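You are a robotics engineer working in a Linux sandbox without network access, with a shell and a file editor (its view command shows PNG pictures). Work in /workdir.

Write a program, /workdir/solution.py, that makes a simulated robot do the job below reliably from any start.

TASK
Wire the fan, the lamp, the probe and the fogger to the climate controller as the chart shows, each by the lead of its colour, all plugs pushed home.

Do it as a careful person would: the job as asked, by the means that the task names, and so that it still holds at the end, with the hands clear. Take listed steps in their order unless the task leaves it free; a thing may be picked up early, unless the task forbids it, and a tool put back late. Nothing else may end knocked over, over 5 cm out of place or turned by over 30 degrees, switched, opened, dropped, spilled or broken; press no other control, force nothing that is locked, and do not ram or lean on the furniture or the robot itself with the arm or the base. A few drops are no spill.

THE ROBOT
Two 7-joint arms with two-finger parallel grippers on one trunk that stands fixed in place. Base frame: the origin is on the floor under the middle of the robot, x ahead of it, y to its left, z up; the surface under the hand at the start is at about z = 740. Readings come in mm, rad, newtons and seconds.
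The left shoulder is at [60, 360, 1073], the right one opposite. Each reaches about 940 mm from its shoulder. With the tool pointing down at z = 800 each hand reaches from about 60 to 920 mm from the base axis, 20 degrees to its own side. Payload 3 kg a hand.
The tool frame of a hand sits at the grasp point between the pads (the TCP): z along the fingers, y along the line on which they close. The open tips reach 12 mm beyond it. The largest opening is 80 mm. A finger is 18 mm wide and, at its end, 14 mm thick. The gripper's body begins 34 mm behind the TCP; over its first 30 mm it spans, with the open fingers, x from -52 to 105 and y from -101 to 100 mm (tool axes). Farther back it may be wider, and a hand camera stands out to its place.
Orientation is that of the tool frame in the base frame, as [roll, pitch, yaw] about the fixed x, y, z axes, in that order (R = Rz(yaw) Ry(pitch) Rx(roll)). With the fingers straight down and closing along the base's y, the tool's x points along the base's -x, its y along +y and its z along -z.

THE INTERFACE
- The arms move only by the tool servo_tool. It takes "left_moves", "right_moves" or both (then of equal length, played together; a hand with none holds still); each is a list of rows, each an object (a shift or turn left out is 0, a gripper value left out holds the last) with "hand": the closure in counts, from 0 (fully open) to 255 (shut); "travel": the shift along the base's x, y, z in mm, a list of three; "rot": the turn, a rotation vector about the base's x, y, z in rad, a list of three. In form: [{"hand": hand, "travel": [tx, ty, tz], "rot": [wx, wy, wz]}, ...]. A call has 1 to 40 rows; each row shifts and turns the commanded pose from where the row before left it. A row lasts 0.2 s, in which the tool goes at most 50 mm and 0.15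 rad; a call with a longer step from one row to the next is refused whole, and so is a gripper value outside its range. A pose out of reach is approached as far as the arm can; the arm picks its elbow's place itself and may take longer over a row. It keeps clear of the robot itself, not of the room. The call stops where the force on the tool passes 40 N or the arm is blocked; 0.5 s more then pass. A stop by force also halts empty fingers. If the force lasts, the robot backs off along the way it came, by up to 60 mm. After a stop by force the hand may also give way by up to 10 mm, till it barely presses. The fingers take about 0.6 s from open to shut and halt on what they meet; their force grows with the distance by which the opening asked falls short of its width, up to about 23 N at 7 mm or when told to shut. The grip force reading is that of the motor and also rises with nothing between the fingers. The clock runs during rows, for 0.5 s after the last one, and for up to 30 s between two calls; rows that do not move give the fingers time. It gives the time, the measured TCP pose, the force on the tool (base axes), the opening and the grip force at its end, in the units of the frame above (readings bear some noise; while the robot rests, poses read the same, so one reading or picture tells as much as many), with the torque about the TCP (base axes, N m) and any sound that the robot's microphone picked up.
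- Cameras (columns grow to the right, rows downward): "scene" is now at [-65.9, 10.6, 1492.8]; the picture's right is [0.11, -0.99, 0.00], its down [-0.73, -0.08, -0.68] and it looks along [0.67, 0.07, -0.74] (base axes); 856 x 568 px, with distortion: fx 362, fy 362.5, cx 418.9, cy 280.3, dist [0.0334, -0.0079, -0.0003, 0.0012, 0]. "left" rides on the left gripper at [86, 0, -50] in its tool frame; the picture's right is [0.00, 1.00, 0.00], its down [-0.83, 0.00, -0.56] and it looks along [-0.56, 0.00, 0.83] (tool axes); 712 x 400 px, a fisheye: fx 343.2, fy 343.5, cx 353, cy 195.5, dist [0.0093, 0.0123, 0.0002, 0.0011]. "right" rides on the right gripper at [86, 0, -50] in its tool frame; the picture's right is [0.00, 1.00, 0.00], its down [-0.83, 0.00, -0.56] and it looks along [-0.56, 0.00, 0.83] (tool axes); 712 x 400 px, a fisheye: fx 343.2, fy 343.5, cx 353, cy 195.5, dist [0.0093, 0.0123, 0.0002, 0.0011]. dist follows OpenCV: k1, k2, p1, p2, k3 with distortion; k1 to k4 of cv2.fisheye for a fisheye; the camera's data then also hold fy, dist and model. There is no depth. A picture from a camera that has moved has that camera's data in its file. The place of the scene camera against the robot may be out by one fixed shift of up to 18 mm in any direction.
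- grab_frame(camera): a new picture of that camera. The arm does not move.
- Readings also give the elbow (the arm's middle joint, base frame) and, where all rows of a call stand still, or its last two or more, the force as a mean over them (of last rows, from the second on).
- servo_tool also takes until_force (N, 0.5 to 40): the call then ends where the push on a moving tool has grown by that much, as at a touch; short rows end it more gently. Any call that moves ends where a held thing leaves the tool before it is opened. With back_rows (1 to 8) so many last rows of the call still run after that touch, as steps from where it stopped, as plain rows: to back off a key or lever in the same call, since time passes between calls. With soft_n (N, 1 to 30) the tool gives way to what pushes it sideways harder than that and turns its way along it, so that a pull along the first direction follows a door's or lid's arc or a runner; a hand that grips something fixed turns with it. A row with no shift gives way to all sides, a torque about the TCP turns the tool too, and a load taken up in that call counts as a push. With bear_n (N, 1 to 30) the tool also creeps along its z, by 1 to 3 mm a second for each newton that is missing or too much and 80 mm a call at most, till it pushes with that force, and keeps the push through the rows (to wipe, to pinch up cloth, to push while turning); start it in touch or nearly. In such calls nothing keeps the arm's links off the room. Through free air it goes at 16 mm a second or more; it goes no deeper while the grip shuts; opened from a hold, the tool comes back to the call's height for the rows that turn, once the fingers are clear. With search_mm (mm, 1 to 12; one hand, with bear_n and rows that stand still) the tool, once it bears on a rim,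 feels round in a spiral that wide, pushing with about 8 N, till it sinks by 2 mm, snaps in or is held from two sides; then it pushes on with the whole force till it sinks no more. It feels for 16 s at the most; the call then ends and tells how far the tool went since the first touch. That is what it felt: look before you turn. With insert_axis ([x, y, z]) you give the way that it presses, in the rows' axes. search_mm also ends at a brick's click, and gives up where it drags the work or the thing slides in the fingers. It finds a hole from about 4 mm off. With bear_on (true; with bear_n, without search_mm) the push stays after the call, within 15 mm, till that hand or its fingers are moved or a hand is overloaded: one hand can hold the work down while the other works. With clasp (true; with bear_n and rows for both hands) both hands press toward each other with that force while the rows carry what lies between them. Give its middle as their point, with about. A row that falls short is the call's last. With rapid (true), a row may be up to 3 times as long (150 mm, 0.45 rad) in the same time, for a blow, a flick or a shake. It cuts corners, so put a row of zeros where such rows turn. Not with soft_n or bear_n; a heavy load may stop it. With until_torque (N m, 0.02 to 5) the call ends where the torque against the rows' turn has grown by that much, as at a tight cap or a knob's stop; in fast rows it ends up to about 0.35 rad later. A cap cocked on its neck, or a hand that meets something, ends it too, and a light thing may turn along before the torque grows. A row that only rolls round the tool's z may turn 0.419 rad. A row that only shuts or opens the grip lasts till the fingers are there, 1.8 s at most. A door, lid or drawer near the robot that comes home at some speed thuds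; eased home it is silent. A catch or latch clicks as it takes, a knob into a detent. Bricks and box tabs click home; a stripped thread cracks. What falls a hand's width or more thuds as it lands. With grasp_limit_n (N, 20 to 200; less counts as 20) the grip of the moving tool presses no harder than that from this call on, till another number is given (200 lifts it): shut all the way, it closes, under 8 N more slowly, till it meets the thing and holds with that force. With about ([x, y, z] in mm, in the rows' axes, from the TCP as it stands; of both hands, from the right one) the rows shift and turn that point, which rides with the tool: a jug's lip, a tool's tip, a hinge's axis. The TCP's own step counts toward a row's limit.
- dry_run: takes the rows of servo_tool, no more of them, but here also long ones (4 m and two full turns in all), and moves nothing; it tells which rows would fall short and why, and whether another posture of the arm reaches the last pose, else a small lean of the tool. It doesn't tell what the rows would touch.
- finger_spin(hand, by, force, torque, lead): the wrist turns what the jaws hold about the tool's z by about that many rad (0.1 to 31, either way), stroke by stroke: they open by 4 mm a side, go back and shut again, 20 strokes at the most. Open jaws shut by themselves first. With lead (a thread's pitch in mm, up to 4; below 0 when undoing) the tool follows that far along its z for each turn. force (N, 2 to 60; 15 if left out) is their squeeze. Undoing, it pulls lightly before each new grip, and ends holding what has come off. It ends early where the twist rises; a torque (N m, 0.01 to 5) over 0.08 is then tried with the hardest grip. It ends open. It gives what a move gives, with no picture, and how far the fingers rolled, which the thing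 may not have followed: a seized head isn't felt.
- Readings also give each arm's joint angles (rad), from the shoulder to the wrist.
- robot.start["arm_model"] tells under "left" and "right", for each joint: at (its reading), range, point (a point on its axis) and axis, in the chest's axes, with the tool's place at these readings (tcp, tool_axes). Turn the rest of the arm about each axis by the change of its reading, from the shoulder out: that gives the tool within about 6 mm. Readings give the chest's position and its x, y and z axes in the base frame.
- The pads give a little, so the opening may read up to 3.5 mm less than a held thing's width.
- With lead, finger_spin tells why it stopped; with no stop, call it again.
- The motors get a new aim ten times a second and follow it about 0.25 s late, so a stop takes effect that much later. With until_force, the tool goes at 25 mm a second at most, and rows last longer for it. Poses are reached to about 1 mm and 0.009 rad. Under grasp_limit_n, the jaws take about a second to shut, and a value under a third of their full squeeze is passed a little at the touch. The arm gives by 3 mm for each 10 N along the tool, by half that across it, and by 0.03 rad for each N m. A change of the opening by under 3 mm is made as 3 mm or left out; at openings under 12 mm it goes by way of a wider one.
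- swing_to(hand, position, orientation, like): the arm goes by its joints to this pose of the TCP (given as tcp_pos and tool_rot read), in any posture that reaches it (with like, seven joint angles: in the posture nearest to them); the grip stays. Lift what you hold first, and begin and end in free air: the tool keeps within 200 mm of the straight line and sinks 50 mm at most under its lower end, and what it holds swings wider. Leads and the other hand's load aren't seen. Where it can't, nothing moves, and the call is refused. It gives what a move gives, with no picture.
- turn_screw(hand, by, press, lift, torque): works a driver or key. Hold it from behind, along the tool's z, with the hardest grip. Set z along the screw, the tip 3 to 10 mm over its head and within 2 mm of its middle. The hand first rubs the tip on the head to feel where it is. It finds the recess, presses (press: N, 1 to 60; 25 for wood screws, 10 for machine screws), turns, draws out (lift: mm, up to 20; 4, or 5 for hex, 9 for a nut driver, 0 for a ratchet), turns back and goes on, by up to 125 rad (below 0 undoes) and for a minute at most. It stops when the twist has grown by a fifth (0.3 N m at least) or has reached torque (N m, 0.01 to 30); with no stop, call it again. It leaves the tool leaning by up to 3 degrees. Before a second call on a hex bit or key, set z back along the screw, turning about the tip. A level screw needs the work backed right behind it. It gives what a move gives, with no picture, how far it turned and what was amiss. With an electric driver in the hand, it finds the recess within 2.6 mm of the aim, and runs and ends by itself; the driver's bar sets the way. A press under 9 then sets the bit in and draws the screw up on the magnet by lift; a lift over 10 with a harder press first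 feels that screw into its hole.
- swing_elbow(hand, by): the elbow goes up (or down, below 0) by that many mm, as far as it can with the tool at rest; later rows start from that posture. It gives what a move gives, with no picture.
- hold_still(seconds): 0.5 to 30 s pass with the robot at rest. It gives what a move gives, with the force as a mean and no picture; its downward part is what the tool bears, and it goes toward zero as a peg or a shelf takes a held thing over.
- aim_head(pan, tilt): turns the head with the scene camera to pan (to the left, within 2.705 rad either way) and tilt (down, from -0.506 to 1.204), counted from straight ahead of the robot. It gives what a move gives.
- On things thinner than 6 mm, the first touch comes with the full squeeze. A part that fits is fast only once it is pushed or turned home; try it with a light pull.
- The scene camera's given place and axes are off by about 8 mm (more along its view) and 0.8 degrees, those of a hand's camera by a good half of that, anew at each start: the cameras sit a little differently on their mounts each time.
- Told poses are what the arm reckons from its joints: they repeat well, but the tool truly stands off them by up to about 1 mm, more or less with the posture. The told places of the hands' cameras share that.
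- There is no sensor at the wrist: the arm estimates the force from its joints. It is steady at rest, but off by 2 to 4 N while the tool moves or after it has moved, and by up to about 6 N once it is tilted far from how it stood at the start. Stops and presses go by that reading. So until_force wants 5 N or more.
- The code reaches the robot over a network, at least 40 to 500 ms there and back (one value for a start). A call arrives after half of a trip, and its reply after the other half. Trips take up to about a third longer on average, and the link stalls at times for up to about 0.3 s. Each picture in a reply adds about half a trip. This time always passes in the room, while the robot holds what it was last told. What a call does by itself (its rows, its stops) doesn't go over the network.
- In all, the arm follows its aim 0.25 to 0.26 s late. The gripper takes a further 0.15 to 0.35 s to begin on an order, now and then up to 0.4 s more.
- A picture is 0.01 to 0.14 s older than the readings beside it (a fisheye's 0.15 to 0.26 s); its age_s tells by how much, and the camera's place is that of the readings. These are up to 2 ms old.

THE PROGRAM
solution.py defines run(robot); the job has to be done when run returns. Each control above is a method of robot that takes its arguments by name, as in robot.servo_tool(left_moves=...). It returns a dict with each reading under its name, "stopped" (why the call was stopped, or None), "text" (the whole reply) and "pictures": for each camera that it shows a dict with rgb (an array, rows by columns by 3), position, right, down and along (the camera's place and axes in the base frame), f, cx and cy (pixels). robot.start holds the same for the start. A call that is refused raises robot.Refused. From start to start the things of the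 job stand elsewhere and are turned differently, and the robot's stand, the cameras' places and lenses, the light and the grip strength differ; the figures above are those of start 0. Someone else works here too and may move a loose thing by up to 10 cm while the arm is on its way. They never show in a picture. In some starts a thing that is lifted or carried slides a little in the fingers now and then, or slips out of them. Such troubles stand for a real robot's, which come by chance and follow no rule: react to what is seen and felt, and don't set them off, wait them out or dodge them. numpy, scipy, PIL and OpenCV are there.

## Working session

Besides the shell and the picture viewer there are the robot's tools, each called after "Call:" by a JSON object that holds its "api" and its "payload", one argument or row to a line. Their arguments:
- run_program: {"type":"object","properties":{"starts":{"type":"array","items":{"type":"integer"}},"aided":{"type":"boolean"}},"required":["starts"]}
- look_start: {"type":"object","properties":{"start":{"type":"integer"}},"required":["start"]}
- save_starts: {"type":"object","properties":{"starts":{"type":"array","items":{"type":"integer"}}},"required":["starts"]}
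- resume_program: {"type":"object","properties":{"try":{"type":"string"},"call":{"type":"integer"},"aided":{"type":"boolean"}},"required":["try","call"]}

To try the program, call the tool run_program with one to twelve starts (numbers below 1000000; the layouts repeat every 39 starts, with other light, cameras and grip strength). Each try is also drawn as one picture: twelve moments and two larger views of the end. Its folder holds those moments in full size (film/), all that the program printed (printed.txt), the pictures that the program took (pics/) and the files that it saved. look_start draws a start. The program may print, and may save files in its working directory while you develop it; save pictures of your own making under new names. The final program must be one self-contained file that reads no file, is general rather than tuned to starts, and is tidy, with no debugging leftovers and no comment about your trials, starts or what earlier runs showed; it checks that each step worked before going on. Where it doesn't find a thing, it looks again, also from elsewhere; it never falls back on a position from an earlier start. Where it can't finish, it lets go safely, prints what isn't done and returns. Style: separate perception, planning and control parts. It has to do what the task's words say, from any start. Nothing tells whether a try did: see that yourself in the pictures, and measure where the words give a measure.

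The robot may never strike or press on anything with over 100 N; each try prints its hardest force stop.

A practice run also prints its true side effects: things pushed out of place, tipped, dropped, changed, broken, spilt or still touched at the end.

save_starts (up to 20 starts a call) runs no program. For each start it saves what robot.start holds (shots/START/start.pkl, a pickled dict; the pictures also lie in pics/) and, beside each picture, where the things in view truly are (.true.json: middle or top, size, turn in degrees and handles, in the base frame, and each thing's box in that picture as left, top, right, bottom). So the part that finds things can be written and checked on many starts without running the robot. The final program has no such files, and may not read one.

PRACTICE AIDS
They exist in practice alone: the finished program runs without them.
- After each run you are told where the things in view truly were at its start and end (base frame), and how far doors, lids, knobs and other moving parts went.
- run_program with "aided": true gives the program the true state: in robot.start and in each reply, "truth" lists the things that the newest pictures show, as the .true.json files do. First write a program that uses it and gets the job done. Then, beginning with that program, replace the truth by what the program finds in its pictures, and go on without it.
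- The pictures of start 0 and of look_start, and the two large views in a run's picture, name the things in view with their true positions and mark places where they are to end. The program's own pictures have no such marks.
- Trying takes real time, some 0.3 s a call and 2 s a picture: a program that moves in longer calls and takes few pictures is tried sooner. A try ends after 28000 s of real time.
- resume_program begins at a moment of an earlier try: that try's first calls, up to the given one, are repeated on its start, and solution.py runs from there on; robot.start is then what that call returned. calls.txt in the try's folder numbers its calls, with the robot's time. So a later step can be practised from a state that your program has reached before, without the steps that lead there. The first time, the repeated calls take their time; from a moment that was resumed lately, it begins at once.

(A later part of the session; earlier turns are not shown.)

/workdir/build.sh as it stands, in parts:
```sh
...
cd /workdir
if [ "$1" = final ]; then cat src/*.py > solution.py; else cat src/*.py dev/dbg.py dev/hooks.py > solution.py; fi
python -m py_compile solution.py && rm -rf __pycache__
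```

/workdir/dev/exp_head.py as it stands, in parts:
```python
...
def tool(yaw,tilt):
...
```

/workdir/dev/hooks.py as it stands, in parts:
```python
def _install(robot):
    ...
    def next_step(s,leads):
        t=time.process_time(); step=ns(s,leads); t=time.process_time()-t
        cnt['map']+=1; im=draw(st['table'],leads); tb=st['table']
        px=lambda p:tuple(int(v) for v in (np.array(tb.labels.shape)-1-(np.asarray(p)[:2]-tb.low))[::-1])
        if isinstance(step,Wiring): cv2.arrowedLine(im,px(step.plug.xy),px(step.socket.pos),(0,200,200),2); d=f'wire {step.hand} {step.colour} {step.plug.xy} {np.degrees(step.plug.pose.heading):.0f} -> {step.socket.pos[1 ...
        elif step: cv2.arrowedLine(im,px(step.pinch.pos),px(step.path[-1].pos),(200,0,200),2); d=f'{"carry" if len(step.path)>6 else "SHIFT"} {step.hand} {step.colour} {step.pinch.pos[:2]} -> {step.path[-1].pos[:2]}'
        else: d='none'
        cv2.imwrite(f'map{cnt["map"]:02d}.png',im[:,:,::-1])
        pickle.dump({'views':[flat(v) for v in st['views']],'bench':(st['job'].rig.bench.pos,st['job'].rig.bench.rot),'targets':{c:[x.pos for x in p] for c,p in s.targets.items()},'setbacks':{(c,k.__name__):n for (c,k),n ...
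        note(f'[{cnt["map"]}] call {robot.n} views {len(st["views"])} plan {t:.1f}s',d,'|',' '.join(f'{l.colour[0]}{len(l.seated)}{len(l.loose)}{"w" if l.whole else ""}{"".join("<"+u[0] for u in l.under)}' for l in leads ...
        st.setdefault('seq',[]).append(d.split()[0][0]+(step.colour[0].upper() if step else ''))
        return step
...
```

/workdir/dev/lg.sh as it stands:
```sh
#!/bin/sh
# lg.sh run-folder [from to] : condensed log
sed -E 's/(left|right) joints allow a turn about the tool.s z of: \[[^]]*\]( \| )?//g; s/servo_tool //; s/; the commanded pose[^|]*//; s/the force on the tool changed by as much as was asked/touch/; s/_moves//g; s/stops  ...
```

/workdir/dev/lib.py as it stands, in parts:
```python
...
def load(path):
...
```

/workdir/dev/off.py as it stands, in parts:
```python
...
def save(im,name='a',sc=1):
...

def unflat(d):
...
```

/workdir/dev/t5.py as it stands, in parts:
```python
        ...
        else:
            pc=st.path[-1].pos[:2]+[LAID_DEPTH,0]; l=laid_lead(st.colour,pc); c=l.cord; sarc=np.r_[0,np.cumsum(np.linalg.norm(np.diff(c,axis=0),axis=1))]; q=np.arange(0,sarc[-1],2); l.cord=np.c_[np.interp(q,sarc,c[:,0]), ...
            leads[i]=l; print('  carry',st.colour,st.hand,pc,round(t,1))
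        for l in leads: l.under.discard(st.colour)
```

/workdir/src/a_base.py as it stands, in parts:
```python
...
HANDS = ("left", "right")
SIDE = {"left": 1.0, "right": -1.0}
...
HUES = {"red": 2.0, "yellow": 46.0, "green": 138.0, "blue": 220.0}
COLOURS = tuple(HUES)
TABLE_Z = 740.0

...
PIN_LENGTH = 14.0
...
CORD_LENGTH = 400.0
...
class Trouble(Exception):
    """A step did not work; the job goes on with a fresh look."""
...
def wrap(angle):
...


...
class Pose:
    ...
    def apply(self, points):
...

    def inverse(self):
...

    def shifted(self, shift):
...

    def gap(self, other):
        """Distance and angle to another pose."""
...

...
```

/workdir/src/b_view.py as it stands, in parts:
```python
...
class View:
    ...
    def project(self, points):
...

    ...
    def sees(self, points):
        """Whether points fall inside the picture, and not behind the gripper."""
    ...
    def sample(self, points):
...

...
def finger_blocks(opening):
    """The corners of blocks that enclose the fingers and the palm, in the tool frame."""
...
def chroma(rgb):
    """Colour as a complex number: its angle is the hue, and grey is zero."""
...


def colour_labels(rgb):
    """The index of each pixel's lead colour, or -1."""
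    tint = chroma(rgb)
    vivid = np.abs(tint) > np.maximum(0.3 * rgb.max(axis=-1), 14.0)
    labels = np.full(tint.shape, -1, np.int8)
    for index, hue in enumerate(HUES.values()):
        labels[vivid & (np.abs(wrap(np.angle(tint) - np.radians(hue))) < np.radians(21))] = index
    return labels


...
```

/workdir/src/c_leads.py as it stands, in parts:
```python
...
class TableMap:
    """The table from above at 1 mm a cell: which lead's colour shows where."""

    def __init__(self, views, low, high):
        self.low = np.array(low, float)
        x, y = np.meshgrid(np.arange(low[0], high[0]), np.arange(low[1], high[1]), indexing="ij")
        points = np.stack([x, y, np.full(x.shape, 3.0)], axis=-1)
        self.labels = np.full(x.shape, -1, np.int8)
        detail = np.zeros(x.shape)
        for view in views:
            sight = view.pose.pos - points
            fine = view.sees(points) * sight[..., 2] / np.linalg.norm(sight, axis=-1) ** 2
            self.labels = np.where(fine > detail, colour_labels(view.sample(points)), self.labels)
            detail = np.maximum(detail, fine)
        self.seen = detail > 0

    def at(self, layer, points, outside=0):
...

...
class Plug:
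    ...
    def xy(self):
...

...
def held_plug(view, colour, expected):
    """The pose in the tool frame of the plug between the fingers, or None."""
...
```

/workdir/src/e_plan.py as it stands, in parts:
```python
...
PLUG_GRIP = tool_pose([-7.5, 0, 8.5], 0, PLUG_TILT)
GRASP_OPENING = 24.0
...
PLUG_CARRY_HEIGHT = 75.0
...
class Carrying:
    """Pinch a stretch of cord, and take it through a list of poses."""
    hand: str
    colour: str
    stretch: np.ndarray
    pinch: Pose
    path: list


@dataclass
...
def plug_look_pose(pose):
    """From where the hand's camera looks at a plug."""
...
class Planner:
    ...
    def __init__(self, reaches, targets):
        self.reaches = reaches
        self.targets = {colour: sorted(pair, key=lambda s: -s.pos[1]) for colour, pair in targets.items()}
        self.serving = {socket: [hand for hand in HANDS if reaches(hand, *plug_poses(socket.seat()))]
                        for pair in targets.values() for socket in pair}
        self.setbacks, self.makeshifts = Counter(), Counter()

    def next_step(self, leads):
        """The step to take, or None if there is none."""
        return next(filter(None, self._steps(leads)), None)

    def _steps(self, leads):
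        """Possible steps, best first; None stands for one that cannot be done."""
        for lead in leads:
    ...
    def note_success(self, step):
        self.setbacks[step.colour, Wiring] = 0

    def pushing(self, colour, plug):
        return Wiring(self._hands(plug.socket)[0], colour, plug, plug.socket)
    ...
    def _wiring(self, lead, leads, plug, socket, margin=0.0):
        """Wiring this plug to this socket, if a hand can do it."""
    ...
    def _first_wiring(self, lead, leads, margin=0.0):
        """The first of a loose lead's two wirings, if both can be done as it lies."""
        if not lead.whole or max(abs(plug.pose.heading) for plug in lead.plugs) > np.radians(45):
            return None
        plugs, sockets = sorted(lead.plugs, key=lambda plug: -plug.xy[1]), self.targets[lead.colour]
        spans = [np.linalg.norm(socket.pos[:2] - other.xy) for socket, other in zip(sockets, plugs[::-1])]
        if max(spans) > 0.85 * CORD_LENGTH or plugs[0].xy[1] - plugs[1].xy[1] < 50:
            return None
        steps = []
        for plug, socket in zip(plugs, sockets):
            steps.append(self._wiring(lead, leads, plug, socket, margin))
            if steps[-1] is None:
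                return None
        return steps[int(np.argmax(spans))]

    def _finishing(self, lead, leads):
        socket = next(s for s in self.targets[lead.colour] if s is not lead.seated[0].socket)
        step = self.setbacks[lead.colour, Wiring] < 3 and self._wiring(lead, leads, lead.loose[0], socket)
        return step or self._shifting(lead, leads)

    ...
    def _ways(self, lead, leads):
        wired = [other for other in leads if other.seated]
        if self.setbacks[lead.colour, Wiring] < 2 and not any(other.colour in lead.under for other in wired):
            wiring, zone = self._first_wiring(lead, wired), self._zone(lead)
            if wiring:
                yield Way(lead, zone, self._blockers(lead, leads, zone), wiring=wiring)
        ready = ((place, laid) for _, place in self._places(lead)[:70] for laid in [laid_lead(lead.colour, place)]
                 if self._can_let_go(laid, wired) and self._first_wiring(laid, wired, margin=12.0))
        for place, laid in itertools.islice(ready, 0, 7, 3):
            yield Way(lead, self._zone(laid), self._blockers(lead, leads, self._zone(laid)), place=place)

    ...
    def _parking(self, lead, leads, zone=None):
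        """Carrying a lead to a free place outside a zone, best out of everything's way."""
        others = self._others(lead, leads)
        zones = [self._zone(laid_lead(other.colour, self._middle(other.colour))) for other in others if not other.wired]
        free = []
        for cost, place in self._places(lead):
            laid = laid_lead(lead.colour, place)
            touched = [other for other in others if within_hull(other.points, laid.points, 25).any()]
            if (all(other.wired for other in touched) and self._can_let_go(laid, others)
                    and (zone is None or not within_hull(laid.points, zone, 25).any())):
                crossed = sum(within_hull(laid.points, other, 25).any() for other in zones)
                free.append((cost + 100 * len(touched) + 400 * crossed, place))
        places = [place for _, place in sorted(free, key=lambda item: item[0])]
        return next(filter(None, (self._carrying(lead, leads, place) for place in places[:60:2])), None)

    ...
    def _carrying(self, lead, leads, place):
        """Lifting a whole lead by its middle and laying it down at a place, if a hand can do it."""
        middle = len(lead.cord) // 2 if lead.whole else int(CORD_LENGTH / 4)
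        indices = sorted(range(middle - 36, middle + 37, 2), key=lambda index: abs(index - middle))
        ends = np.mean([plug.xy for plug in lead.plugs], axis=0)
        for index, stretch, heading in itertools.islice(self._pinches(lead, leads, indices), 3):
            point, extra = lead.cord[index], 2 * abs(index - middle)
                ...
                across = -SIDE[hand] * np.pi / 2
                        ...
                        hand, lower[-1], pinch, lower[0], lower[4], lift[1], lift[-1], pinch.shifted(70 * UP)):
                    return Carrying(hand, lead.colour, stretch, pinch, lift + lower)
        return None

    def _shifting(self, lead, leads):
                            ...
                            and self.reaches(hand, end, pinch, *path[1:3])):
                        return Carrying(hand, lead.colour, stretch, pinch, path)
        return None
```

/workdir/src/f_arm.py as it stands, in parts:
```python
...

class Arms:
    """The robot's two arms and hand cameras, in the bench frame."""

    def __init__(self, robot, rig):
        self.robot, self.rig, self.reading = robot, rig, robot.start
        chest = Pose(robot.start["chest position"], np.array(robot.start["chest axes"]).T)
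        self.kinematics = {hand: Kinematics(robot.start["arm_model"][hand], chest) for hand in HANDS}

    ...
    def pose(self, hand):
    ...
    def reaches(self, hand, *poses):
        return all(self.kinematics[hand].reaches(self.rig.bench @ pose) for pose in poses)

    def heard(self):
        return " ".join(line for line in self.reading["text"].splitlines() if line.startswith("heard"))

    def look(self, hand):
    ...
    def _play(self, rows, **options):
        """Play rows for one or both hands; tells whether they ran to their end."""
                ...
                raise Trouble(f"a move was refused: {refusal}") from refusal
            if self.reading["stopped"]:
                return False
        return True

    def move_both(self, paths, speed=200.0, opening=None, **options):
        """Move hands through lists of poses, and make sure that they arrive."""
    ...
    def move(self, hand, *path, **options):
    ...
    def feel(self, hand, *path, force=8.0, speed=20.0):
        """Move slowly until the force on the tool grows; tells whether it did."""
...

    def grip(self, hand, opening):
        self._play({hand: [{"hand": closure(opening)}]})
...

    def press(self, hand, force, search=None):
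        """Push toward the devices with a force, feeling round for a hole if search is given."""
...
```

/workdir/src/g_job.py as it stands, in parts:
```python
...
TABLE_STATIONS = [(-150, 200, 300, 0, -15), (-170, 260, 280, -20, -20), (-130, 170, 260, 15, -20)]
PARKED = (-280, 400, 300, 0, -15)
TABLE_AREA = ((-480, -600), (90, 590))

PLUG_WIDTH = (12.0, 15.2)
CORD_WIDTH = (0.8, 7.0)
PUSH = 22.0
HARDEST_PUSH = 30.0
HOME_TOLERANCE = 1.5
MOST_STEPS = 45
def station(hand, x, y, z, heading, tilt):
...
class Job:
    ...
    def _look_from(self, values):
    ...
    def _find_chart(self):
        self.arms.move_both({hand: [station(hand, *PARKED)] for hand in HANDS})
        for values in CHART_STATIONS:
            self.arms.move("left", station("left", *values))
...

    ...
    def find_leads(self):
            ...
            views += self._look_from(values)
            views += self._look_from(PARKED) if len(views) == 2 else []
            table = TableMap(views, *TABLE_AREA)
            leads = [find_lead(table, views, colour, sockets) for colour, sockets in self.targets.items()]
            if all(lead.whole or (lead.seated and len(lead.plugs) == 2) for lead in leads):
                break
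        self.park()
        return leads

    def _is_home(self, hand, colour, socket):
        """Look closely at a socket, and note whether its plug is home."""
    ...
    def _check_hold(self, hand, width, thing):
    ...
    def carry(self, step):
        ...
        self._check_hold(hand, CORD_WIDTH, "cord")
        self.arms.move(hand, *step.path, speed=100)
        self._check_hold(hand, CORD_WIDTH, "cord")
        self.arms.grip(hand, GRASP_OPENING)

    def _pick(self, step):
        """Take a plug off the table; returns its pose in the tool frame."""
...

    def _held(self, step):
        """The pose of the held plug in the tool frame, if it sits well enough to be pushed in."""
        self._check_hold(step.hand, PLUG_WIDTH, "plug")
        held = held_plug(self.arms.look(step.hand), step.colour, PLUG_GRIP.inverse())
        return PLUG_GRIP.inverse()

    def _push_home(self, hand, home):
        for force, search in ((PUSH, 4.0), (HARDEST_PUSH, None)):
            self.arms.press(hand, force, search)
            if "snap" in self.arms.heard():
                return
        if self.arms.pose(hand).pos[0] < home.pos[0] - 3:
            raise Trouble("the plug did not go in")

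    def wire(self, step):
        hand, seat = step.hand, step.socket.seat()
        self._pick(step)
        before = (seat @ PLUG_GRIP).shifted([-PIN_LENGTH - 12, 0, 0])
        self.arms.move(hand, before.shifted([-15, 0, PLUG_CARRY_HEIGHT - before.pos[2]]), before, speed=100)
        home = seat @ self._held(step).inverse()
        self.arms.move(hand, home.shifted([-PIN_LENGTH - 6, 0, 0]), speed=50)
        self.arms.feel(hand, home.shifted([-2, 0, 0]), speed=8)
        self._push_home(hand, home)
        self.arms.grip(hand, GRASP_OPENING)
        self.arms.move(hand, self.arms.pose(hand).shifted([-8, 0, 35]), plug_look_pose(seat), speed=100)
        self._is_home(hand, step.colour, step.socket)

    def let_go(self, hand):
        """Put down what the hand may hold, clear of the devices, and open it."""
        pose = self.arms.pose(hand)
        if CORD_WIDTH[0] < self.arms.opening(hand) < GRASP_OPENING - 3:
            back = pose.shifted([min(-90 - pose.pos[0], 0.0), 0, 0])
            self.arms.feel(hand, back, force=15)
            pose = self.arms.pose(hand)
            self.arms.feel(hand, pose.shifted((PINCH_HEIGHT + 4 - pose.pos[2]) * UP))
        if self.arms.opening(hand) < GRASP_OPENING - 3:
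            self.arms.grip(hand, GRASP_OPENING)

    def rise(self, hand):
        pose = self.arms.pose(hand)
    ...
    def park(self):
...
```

```bash
cd /workdir && python - <<'E'
import cv2,numpy as np
fs=['014_start4/map07','014_start4/map11','014_start4/map12','014_start4/map16','014_start4/map17','014_start14/map06','014_start14/map13','014_start14/map17']
ims=[]
for f in fs:
    im=cv2.imread(f'runs/{f}.png')[60:480,100:1090].copy(); cv2.putText(im,f,(5,400),0,.7,(0,0,0),2); ims.append(im)
cv2.imwrite('view/a.png',np.vstack([np.hstack(ims[k:k+2]) for k in range(0,8,2)]))
E
for s in 0 4 14 20; do echo; dev/lg.sh 014_start$s | grep -E "bear_n|until_force': 8.0} \(\[7[0-9.]*, [-0-9.]*, 7[78]|\] call.*wire" | sed -E "s/^## .*wire ([a-z]+ [a-z]+).*-> ([-0-9]+).*/@\1 \2/; s/^[0-9]+ [0-9.]+ \{.*(until_force|bear_n)': ([0-9]+)[^}]*\} \((\[[^]]*\]), (\[[^]]*\]).*(snap).*/\2\3 SNAP/; s/^[0-9]+ [0-9.]+ \{.*(until_force|bear_n)': ([0-9]+)[^}]*\} \((\[[^]]*\]), (\[[^]]*\]).*/\2\3/" | paste -sd' ' | tr '@' '\n'; done
```

```text
right red -181 8[704.3, -134.9, 779.3] 22[714.0, -135.1, 781.2] SNAP 
right red -72 8[707.7, -26.3, 780.4] 22[710.2, -26.9, 783.1] 30[714.2, -26.3, 782.6] SNAP 
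left yellow 279 8[708.5, 325.7, 781.3] 22[710.8, 325.0, 785.4] 30[711.1, 325.1, 785.6] 
left yellow 17 8[708.2, 62.6, 780.6] 22[714.4, 61.4, 781.4] SNAP 
right green -27 22[712.3, 17.7, 781.5] SNAP 
right green -291 8[706.6, -245.0, 780.7] 22[709.0, -245.6, 780.9] 30[711.8, -246.0, 780.1] 
left blue 61 8[708.0, 106.8, 780.5] 22[714.1, 105.3, 781.0] SNAP 
left blue 170 8[708.1, 214.9, 780.4] 22[710.5, 214.5, 783.1] 30[714.9, 214.9, 782.6] SNAP


left blue 67 8[706.2, 105.5, 780.5] 22[710.3, 106.5, 782.0] 30[712.3, 106.0, 781.9] SNAP 
left blue 176 8[706.9, 214.7, 780.3] 22[708.9, 213.7, 782.9] 30[712.0, 213.5, 783.2] 
right red -65 8[707.4, -25.4, 780.3] 22[709.3, -25.4, 782.8] 30[713.2, -25.0, 782.4] SNAP 
right red -174 8[708.5, -134.6, 780.2] 22[709.7, -134.3, 780.8] 30[713.8, -134.1, 780.9] SNAP 
left yellow 23 8[704.6, 61.3, 780.3] 22[711.9, 61.4, 781.0] SNAP 
left yellow 287 8[706.7, 323.9, 780.3] 22[709.7, 322.9, 781.0] 30[713.0, 323.1, 781.1] SNAP 
right green -21 8[705.7, 18.9, 780.3] 22[707.6, 19.2, 779.5] 30[711.9, 19.4, 779.5] SNAP 
right green -283 8[708.6, -243.8, 780.4] 22[710.2, -244.6, 781.5] 30[712.4, -244.4, 780.6]


right red -64 8[706.1, -26.0, 780.3] 22[708.7, -26.2, 783.5] 30[712.7, -25.7, 782.9] SNAP 
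right red -173 8[705.8, -135.1, 779.9] 22[712.0, -135.4, 781.9] SNAP 
left yellow 287 8[707.4, 324.8, 780.6] 22[709.2, 325.2, 783.1] 30[712.8, 325.1, 782.8] SNAP 
left yellow 25 8[706.1, 62.1, 779.7] 22[712.2, 62.5, 781.5] SNAP 
left blue 177 8[706.5, 214.9, 780.4] 22[708.0, 214.5, 781.7] 30[711.9, 214.6, 781.5] SNAP 
left blue 69 8[706.6, 105.8, 780.9] 22[708.3, 105.1, 780.5] 30[712.8, 105.3, 780.8] SNAP 
right green -19 8[705.7, 18.2, 780.9] 22[710.0, 18.1, 782.6] 30[710.2, 18.3, 782.9] 
right green -283 8[708.4, -244.7, 781.1] 22[710.5, -244.6, 782.5] 30[710.9, -244.4, 782.4]


left yellow 26 8[708.8, 112.8, 780.0] 22[715.3, 111.7, 781.0] SNAP 
left yellow 290 8[707.6, 375.8, 779.9] 22[710.3, 375.3, 782.0] 30[715.6, 375.8, 780.6] SNAP 
right red -172 8[707.1, -85.3, 779.8] 22[709.7, -85.6, 782.3] 30[715.2, -85.1, 781.7] SNAP 
right red -62 8[707.5, 24.2, 779.7] 22[710.4, 23.5, 783.4] 30[714.8, 24.0, 782.8] SNAP
```

View /workdir/view/a.png

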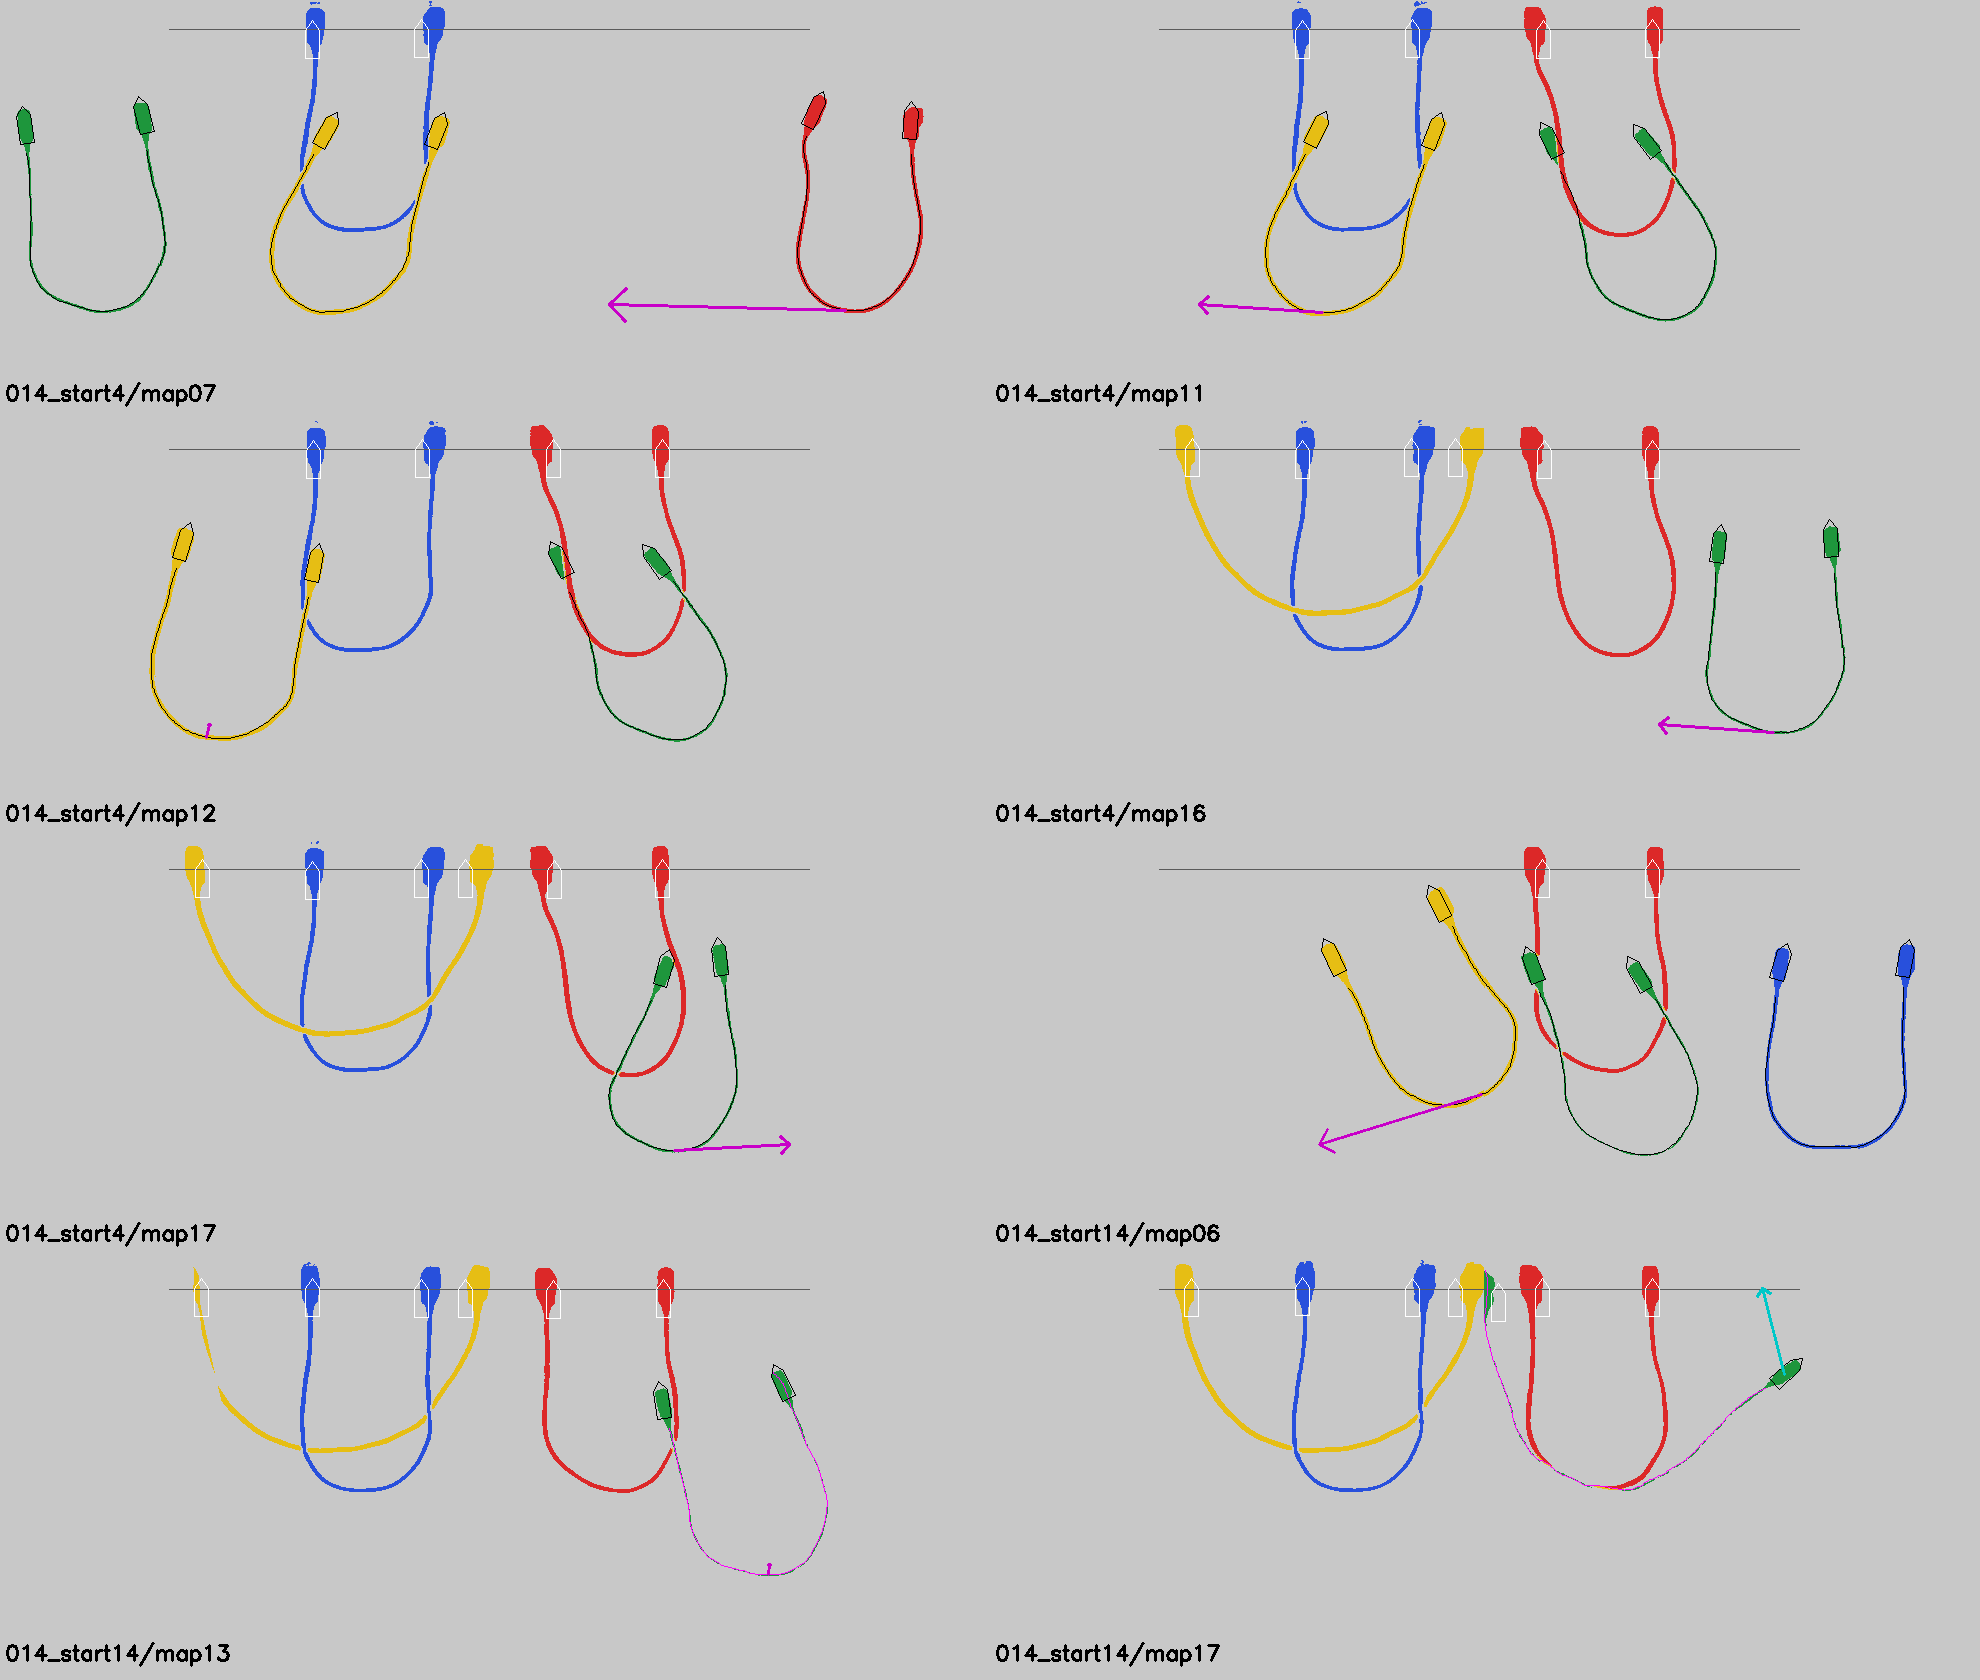

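```bash
cd /workdir && cat > dev/t6.py <<'E'
exec(open('/workdir/dev/off.py').read())
d=pickle.load(open('runs/014_start14/map17.pkl','rb')); views=[unflat(v) for v in d['views']]
v=views[1]; rgb=v.balanced; c=chroma(rgb); m=rgb.max(-1)
a=rgb[::-1,::-1][100:400,150:560]
s=(np.abs(c)/(m+10))[::-1,::-1][100:400,150:560]
h=np.degrees(np.angle(c))[::-1,::-1][100:400,150:560]%360
hs=cv2.cvtColor(np.dstack([h/2,np.clip(s*800,0,255),np.full_like(s,255)]).astype(np.uint8),cv2.COLOR_HSV2RGB)
save(np.hstack([a*1.4,hs]),'a',2.2)
print(np.percentile(s[200:,:100],[50,90,99,99.9]))
for r in (130,150,170): 
    k=np.argmax(s[r,220:330]*(np.abs(h[r,220:330]-138)<30))+220; print(r,k,(s[r,k-4:k+5]*100).round(),h[r,k-4:k+5].round(),a[r,k-4:k+5].mean(-1).round())
E
python dev/t6.py
```

```text
[0. 0. 0. 0.]
130 253 [ 9. 13. 20. 26. 26. 18. 11.  7.  6.] [127. 119. 124. 138. 132. 135. 129. 143. 140.] [ 87.  76.  62.  58.  65.  75.  86. 104. 111.]
150 233 [ 4.  7. 12. 24. 27. 25. 21. 12.  6.] [107. 130. 132. 130. 129. 130. 132. 137. 152.] [105. 101.  89.  72.  64.  68.  79.  98. 111.]
170 273 [2. 1. 0. 1. 2. 1. 1. 1. 1.] [159. 216. 175. 314. 116.  55.  80. 105. 179.] [143. 143. 141. 141. 143. 141. 143. 144. 142.]
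```

View /workdir/view/a.png

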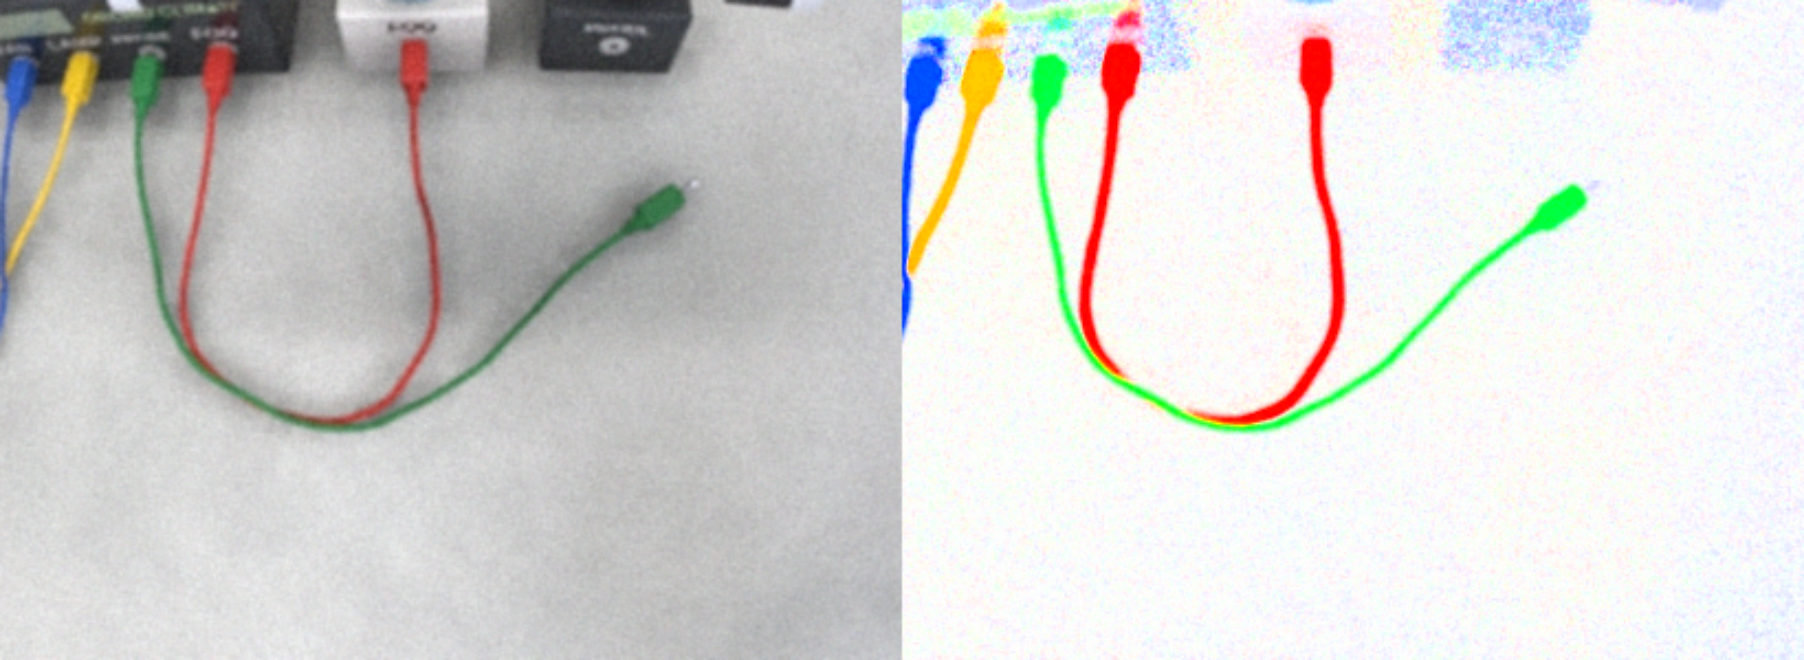

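```bash
cd /workdir && cat > dev/t6.py <<'E'
exec(open('/workdir/dev/off.py').read())
d=pickle.load(open('runs/014_start14/map13.pkl','rb')); views=[unflat(v) for v in d['views']]
out=[]
for v in views[2:]:
    im=v.rgb.copy()
    for c in finger_blocks(v.opening): cv2.polylines(im,[cv2.convexHull(v.project(v.gripper.apply(c)).astype(np.int32))],True,(255,0,255),1)
    for p in ([-10,287,3],[-100,270,3]): cv2.circle(im,tuple(v.project(p).astype(int)),4,(0,255,255))
    out.append(im[::-1,::-1])
save(np.vstack([np.hstack(out[k:k+2]) for k in (0,2,4)]),'a',1)
E
python dev/t6.py
```

```text
(no output)
```

View /workdir/view/a.png

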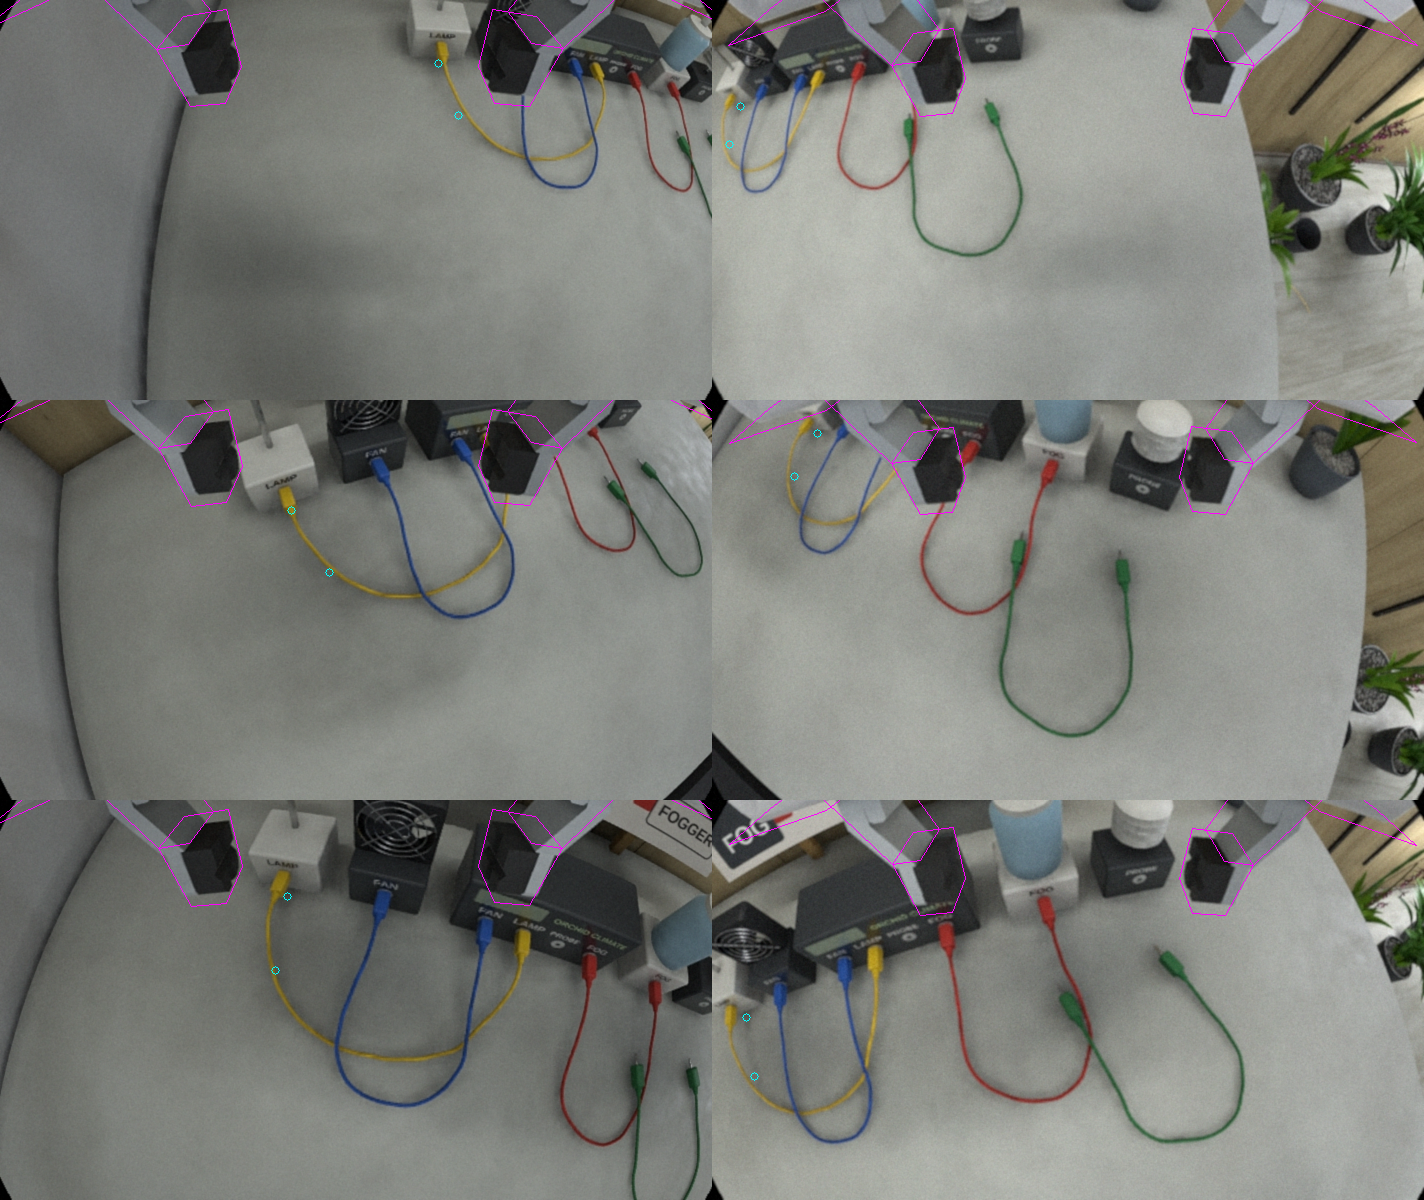

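```bash
cd /workdir && python - <<'E'
def sub(p,*pairs):
    s=open(p).read()
    for a,b in pairs:
        assert a in s,(p,a)
        s=s.replace(a,b)
    open(p,'w').write(s)
def between(p,a,b,new):
    s=open(p).read(); i=s.index(a); j=s.index(b,i) if b else len(s); open(p,'w').write(s[:i]+new+s[j:])
sub('src/a_base.py',('COLOURS = tuple(HUES)\n','LEAST_SATURATION = {"red": 0.3, "yellow": 0.3, "green": 0.17, "blue": 0.27}\nCOLOURS = tuple(HUES)\n'))
between('src/b_view.py','    vivid = np.abs(tint)','    return labels','''    saturation, hue = np.abs(tint) / np.maximum(rgb.max(axis=-1), 50.0), np.angle(tint)
    labels = np.full(tint.shape, -1, np.int8)
    for index, colour in enumerate(COLOURS):
        near = np.abs(wrap(hue - np.radians(HUES[colour]))) < np.radians(21)
        labels[near & (saturation > LEAST_SATURATION[colour])] = index
''')
between('src/c_leads.py','    def __init__(self, views, low, high):','    def at(','''    def __init__(self, views, low, high, sockets=()):
        self.low = np.array(low, float)
        x, y = np.meshgrid(np.arange(low[0], high[0]), np.arange(low[1], high[1]), indexing="ij")
        points = np.stack([x, y, np.full(x.shape, 3.0)], axis=-1)
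        details = []
        for view in views:
            sight = view.pose.pos - points
            details.append(view.sees(points) * sight[..., 2] / (sight ** 2).sum(axis=-1))
        finest = np.max(details, axis=0)
        self.seen = finest > 0
        for socket in sockets:
            self.seen &= (x < 0) | (np.abs(y - socket.pos[1]) > 28)
        self.labels = np.full(x.shape, -1, np.int8)
        for view, detail in zip(views, details):
            use = self.seen & (detail > 0.97 * finest) & (self.labels < 0)
            self.labels[use] = colour_labels(view.sample(points)[use])

''')
sub('src/e_plan.py',
('''    """Pinch a stretch of cord, and take it through a list of poses."""''','''    """Pinch a stretch of cord, lift and carry it along one list of poses, and lay it down along another."""'''),
('    path: list\n','    path: list\n    descent: list\n'),
('''stretch, pinch, lift + lower)''','''stretch, pinch, lift + lower[:1], lower[1:])'''),
('''stretch, pinch, path)''','''stretch, pinch, path[:-1], path[-1:])'''),
('''        self.setbacks, self.makeshifts = Counter(), Counter()
''','''        self.setbacks, self.makeshifts = Counter(), Counter()
        self.pile = []
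'''),
('''        """The step to take, or None if there is none."""
''','''        """The step to take, or None if there is none."""
        for lead in leads:
            if lead.colour in self.pile:
                lead.under &= set(self.pile[self.pile.index(lead.colour):])
'''),
('''        self.setbacks[step.colour, Wiring] = 0
''','''        self.setbacks[step.colour, Wiring] = 0
        self.pile = [colour for colour in self.pile if colour != step.colour] + [step.colour]
'''),
('''                free.append((cost + 100 * len(touched) + 400 * crossed, place))
''','''                ready = self._first_wiring(laid, others, margin=12.0) is not None
                free.append((cost + 400 * crossed + (0 if ready else 150 + 300 * len(touched)), place))
'''),
('''        if self.setbacks[lead.colour, Wiring] < 2 and not any(other.colour in lead.under for other in wired):
''','''        if self.setbacks[lead.colour, Wiring] < 2:
'''),
)
between('src/e_plan.py','        spans = [np.linalg.norm','    def _finishing','''        moves = []
        for side, plug, other, socket in zip((1, -1), plugs, plugs[::-1], sockets):
            reach = socket.pos[:2] - other.xy
            if side * reach[1] > 35 + margin / 2 and np.linalg.norm(reach) < 0.86 * CORD_LENGTH - margin:
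                moves.append((abs(socket.pos[1] - plug.xy[1]), plug))
        if not moves or plugs[0].xy[1] - plugs[1].xy[1] < 40:
            return None
        steps = {plug: self._wiring(lead, leads, plug, socket, margin) for plug, socket in zip(plugs, sockets)}
        return steps[min(moves, key=lambda move: move[0])[1]] if all(steps.values()) else None

''')
sub('src/f_arm.py',
('''        self.robot, self.rig, self.reading = robot, rig, robot.start
''','''        self.robot, self.rig, self.reading = robot, rig, robot.start
        self.sounds = []
'''),
('''        return all(self.kinematics[hand].reaches(self.rig.bench @ pose) for pose in poses)
''','''        poses = [self.rig.bench @ pose for pose in poses]
        return (all(-FARTHEST_ACROSS < SIDE[hand] * pose.pos[1] < FARTHEST_OUT for pose in poses)
                and all(self.kinematics[hand].reaches(pose) for pose in poses))
'''),
('''    def heard(self):
        return " ".join(line for line in self.reading["text"].splitlines() if line.startswith("heard"))
''','''    def heard(self, sound):
        return any(sound in line for line in self.sounds)
'''),
('''            if self.reading["stopped"]:
''','''            self.sounds += [line for line in self.reading["text"].splitlines() if line.startswith("heard")]
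            if self.reading["stopped"]:
'''),
('''    def grip(self''','''    def nudge(self, hand, shift):
        """Shift the arm's aim, which after a push lies ahead of the tool."""
        self._play({hand: [{"travel": list(self.rig.bench.rot @ shift)}]})

    def wait(self, seconds):
        self.reading = self.robot.hold_still(seconds=seconds)

    def grip(self'''),
('''class Arms:''','''# How far a hand may go to the other side while the other is parked, and to its own.
FARTHEST_ACROSS = 280.0
FARTHEST_OUT = 540.0


class Arms:'''))
sub('src/g_job.py',
('PARKED = (-280, 400, 300, 0, -15)\n','PARKED = (450, 500, 1040, 0, -15)\n'),
('PUSH = 22.0\nHARDEST_PUSH = 30.0\n','PUSH = 28.0\n'),
('''        self.arms.move_both({hand: [station(hand, *PARKED)] for hand in HANDS})
''','''        self.park()
'''),
('''            views += self._look_from(PARKED) if len(views) == 2 else []
            table = TableMap(views, *TABLE_AREA)
''','''            if values is TABLE_STATIONS[0]:
                self.park()
                views += [self.arms.look(hand) for hand in HANDS]
            table = TableMap(views, *TABLE_AREA, sockets=sum(self.targets.values(), []))
'''),
('''        self.arms.move(hand, *step.path, speed=100)
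        self._check_hold(hand, CORD_WIDTH, "cord")
''','''        self.arms.move(hand, *step.path, speed=100)
        self.arms.wait(2.0)
        self._check_hold(hand, CORD_WIDTH, "cord")
        self.arms.move(hand, *step.descent, speed=80)
'''),
('''[station(hand, *PARKED)] for hand in HANDS}''','''[self.rig.bench.inverse() @ station(hand, *PARKED)] for hand in HANDS}'''),
)
between('src/g_job.py','    def _held(self','    def let_go','''    def _held(self, step):
        """The pose of the held plug in the tool frame, if it sits well enough to be pushed in."""
        self._check_hold(step.hand, PLUG_WIDTH, "plug")
        meant = PLUG_GRIP.inverse()
        held = held_plug(self.arms.look(step.hand), step.colour, meant)
        if held is None:
            raise Trouble("the plug is not seen between the fingers as it should be")
        slide = PLUG_GRIP @ held
        if abs(slide.pos[2]) > 3.5 or meant.gap(held)[1] > np.radians(8):
            raise Trouble("the plug has slid in the fingers")
        return meant @ Pose(slide.pos * [0, 1, 1], np.eye(3))

    def _push_in(self, step, search):
        """Push the held plug into its socket, or draw it back if it does not snap in."""
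        hand, home = step.hand, step.socket.seat() @ self._held(step).inverse()
        start = home.shifted([-PIN_LENGTH - 8, 0, 0])
        self.arms.move(hand, start, speed=50)
        self.arms.sounds.clear()
        self.arms.feel(hand, home.shifted([-3, 0, 0]), speed=10)
        self.arms.press(hand, PUSH, search)
        if self.arms.heard("snap") and self.arms.pose(hand).pos[0] > home.pos[0] - 6:
            return True
        self.arms.nudge(hand, [-10, 0, 0])
        self.arms.move(hand, start.shifted([-4, 0, 0]), speed=25)
        return False

    def wire(self, step):
        hand, seat = step.hand, step.socket.seat()
        self._pick(step)
        before = (seat @ PLUG_GRIP).shifted([-PIN_LENGTH - 12, 0, 0])
        self.arms.move(hand, before.shifted([-15, 0, PLUG_CARRY_HEIGHT - before.pos[2]]), before, speed=100)
        if not any(self._push_in(step, search) for search in (None, 4.0, None)):
            raise Trouble("the plug did not snap in")
        self.arms.grip(hand, GRASP_OPENING)
        self.arms.nudge(hand, [-12, 0, 12])
        self.arms.move(hand, self.arms.pose(hand).shifted([-8, 0, 25]), plug_look_pose(seat), speed=100)
        self._is_home(hand, step.colour, step.socket)

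''')
sub('dev/hooks.py',('step.path[-1]','step.descent[-1]'),('len(step.path)>6','len(step.descent)>2'))
sub('dev/t5.py',('st.path[-1]','st.descent[-1]'),("        for l in leads: l.under","        pl.note_success(st)\n        for l in leads: l.under"))
E
python dev/t5.py | grep -v '^{' | paste -sd' ' | sed 's/  */ /g' | fold -w 200; ./build.sh
```

```text
 carry blue left [-95. 360.] 0.6 wire red right -179 0.0 carry yellow left [-210. 40.] 0.5 carry green left [-170. -260.] 0.2 wire yellow left 19 0.1 wire green right -289 0.3 carry blue left [-95. 14
0.] 0.1 wire blue left 172 0.1 carry green left [-95. 380.] 0.5 carry blue left [-95. 160.] 0.1 wire blue left 179 0.1 carry green left [-210. -260.] 0.7 carry red right [ -95. -420.] 0.3 carry yellow
 left [-95. 280.] 0.1 wire yellow left 289 0.1 carry green right [ -95. -160.] 0.0 wire green right -282 0.1 carry red right [ -95. -140.] 0.2 wire red right -172 0.1 carry blue right [ -95. -360.] 0.
5 carry red right [ -95. -120.] 0.1 wire red right -171 0.1 carry yellow right [ -95. -160.] 0.4 carry blue right [-95. 60.] 0.1 wire blue left 180 0.1 carry green left [-95. 440.] 0.6 carry yellow le
ft [-95. 280.] 0.1 wire yellow left 291 0.1 carry green left [-170. -260.] 0.6 wire green right -281 0.1 carry green right [ -99. -380.] 0.5 carry red left [-143. 380.] 0.3 carry yellow left [-95. 160
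.] 0.1 wire yellow left 290 0.1 carry blue left [-95. 140.] 0.2 wire blue left 180 0.1 carry green right [ -95. -140.] 0.0 wire green right -18 0.1 carry red left [ -95. -140.] 0.2 wire red right -170
 0.1
```

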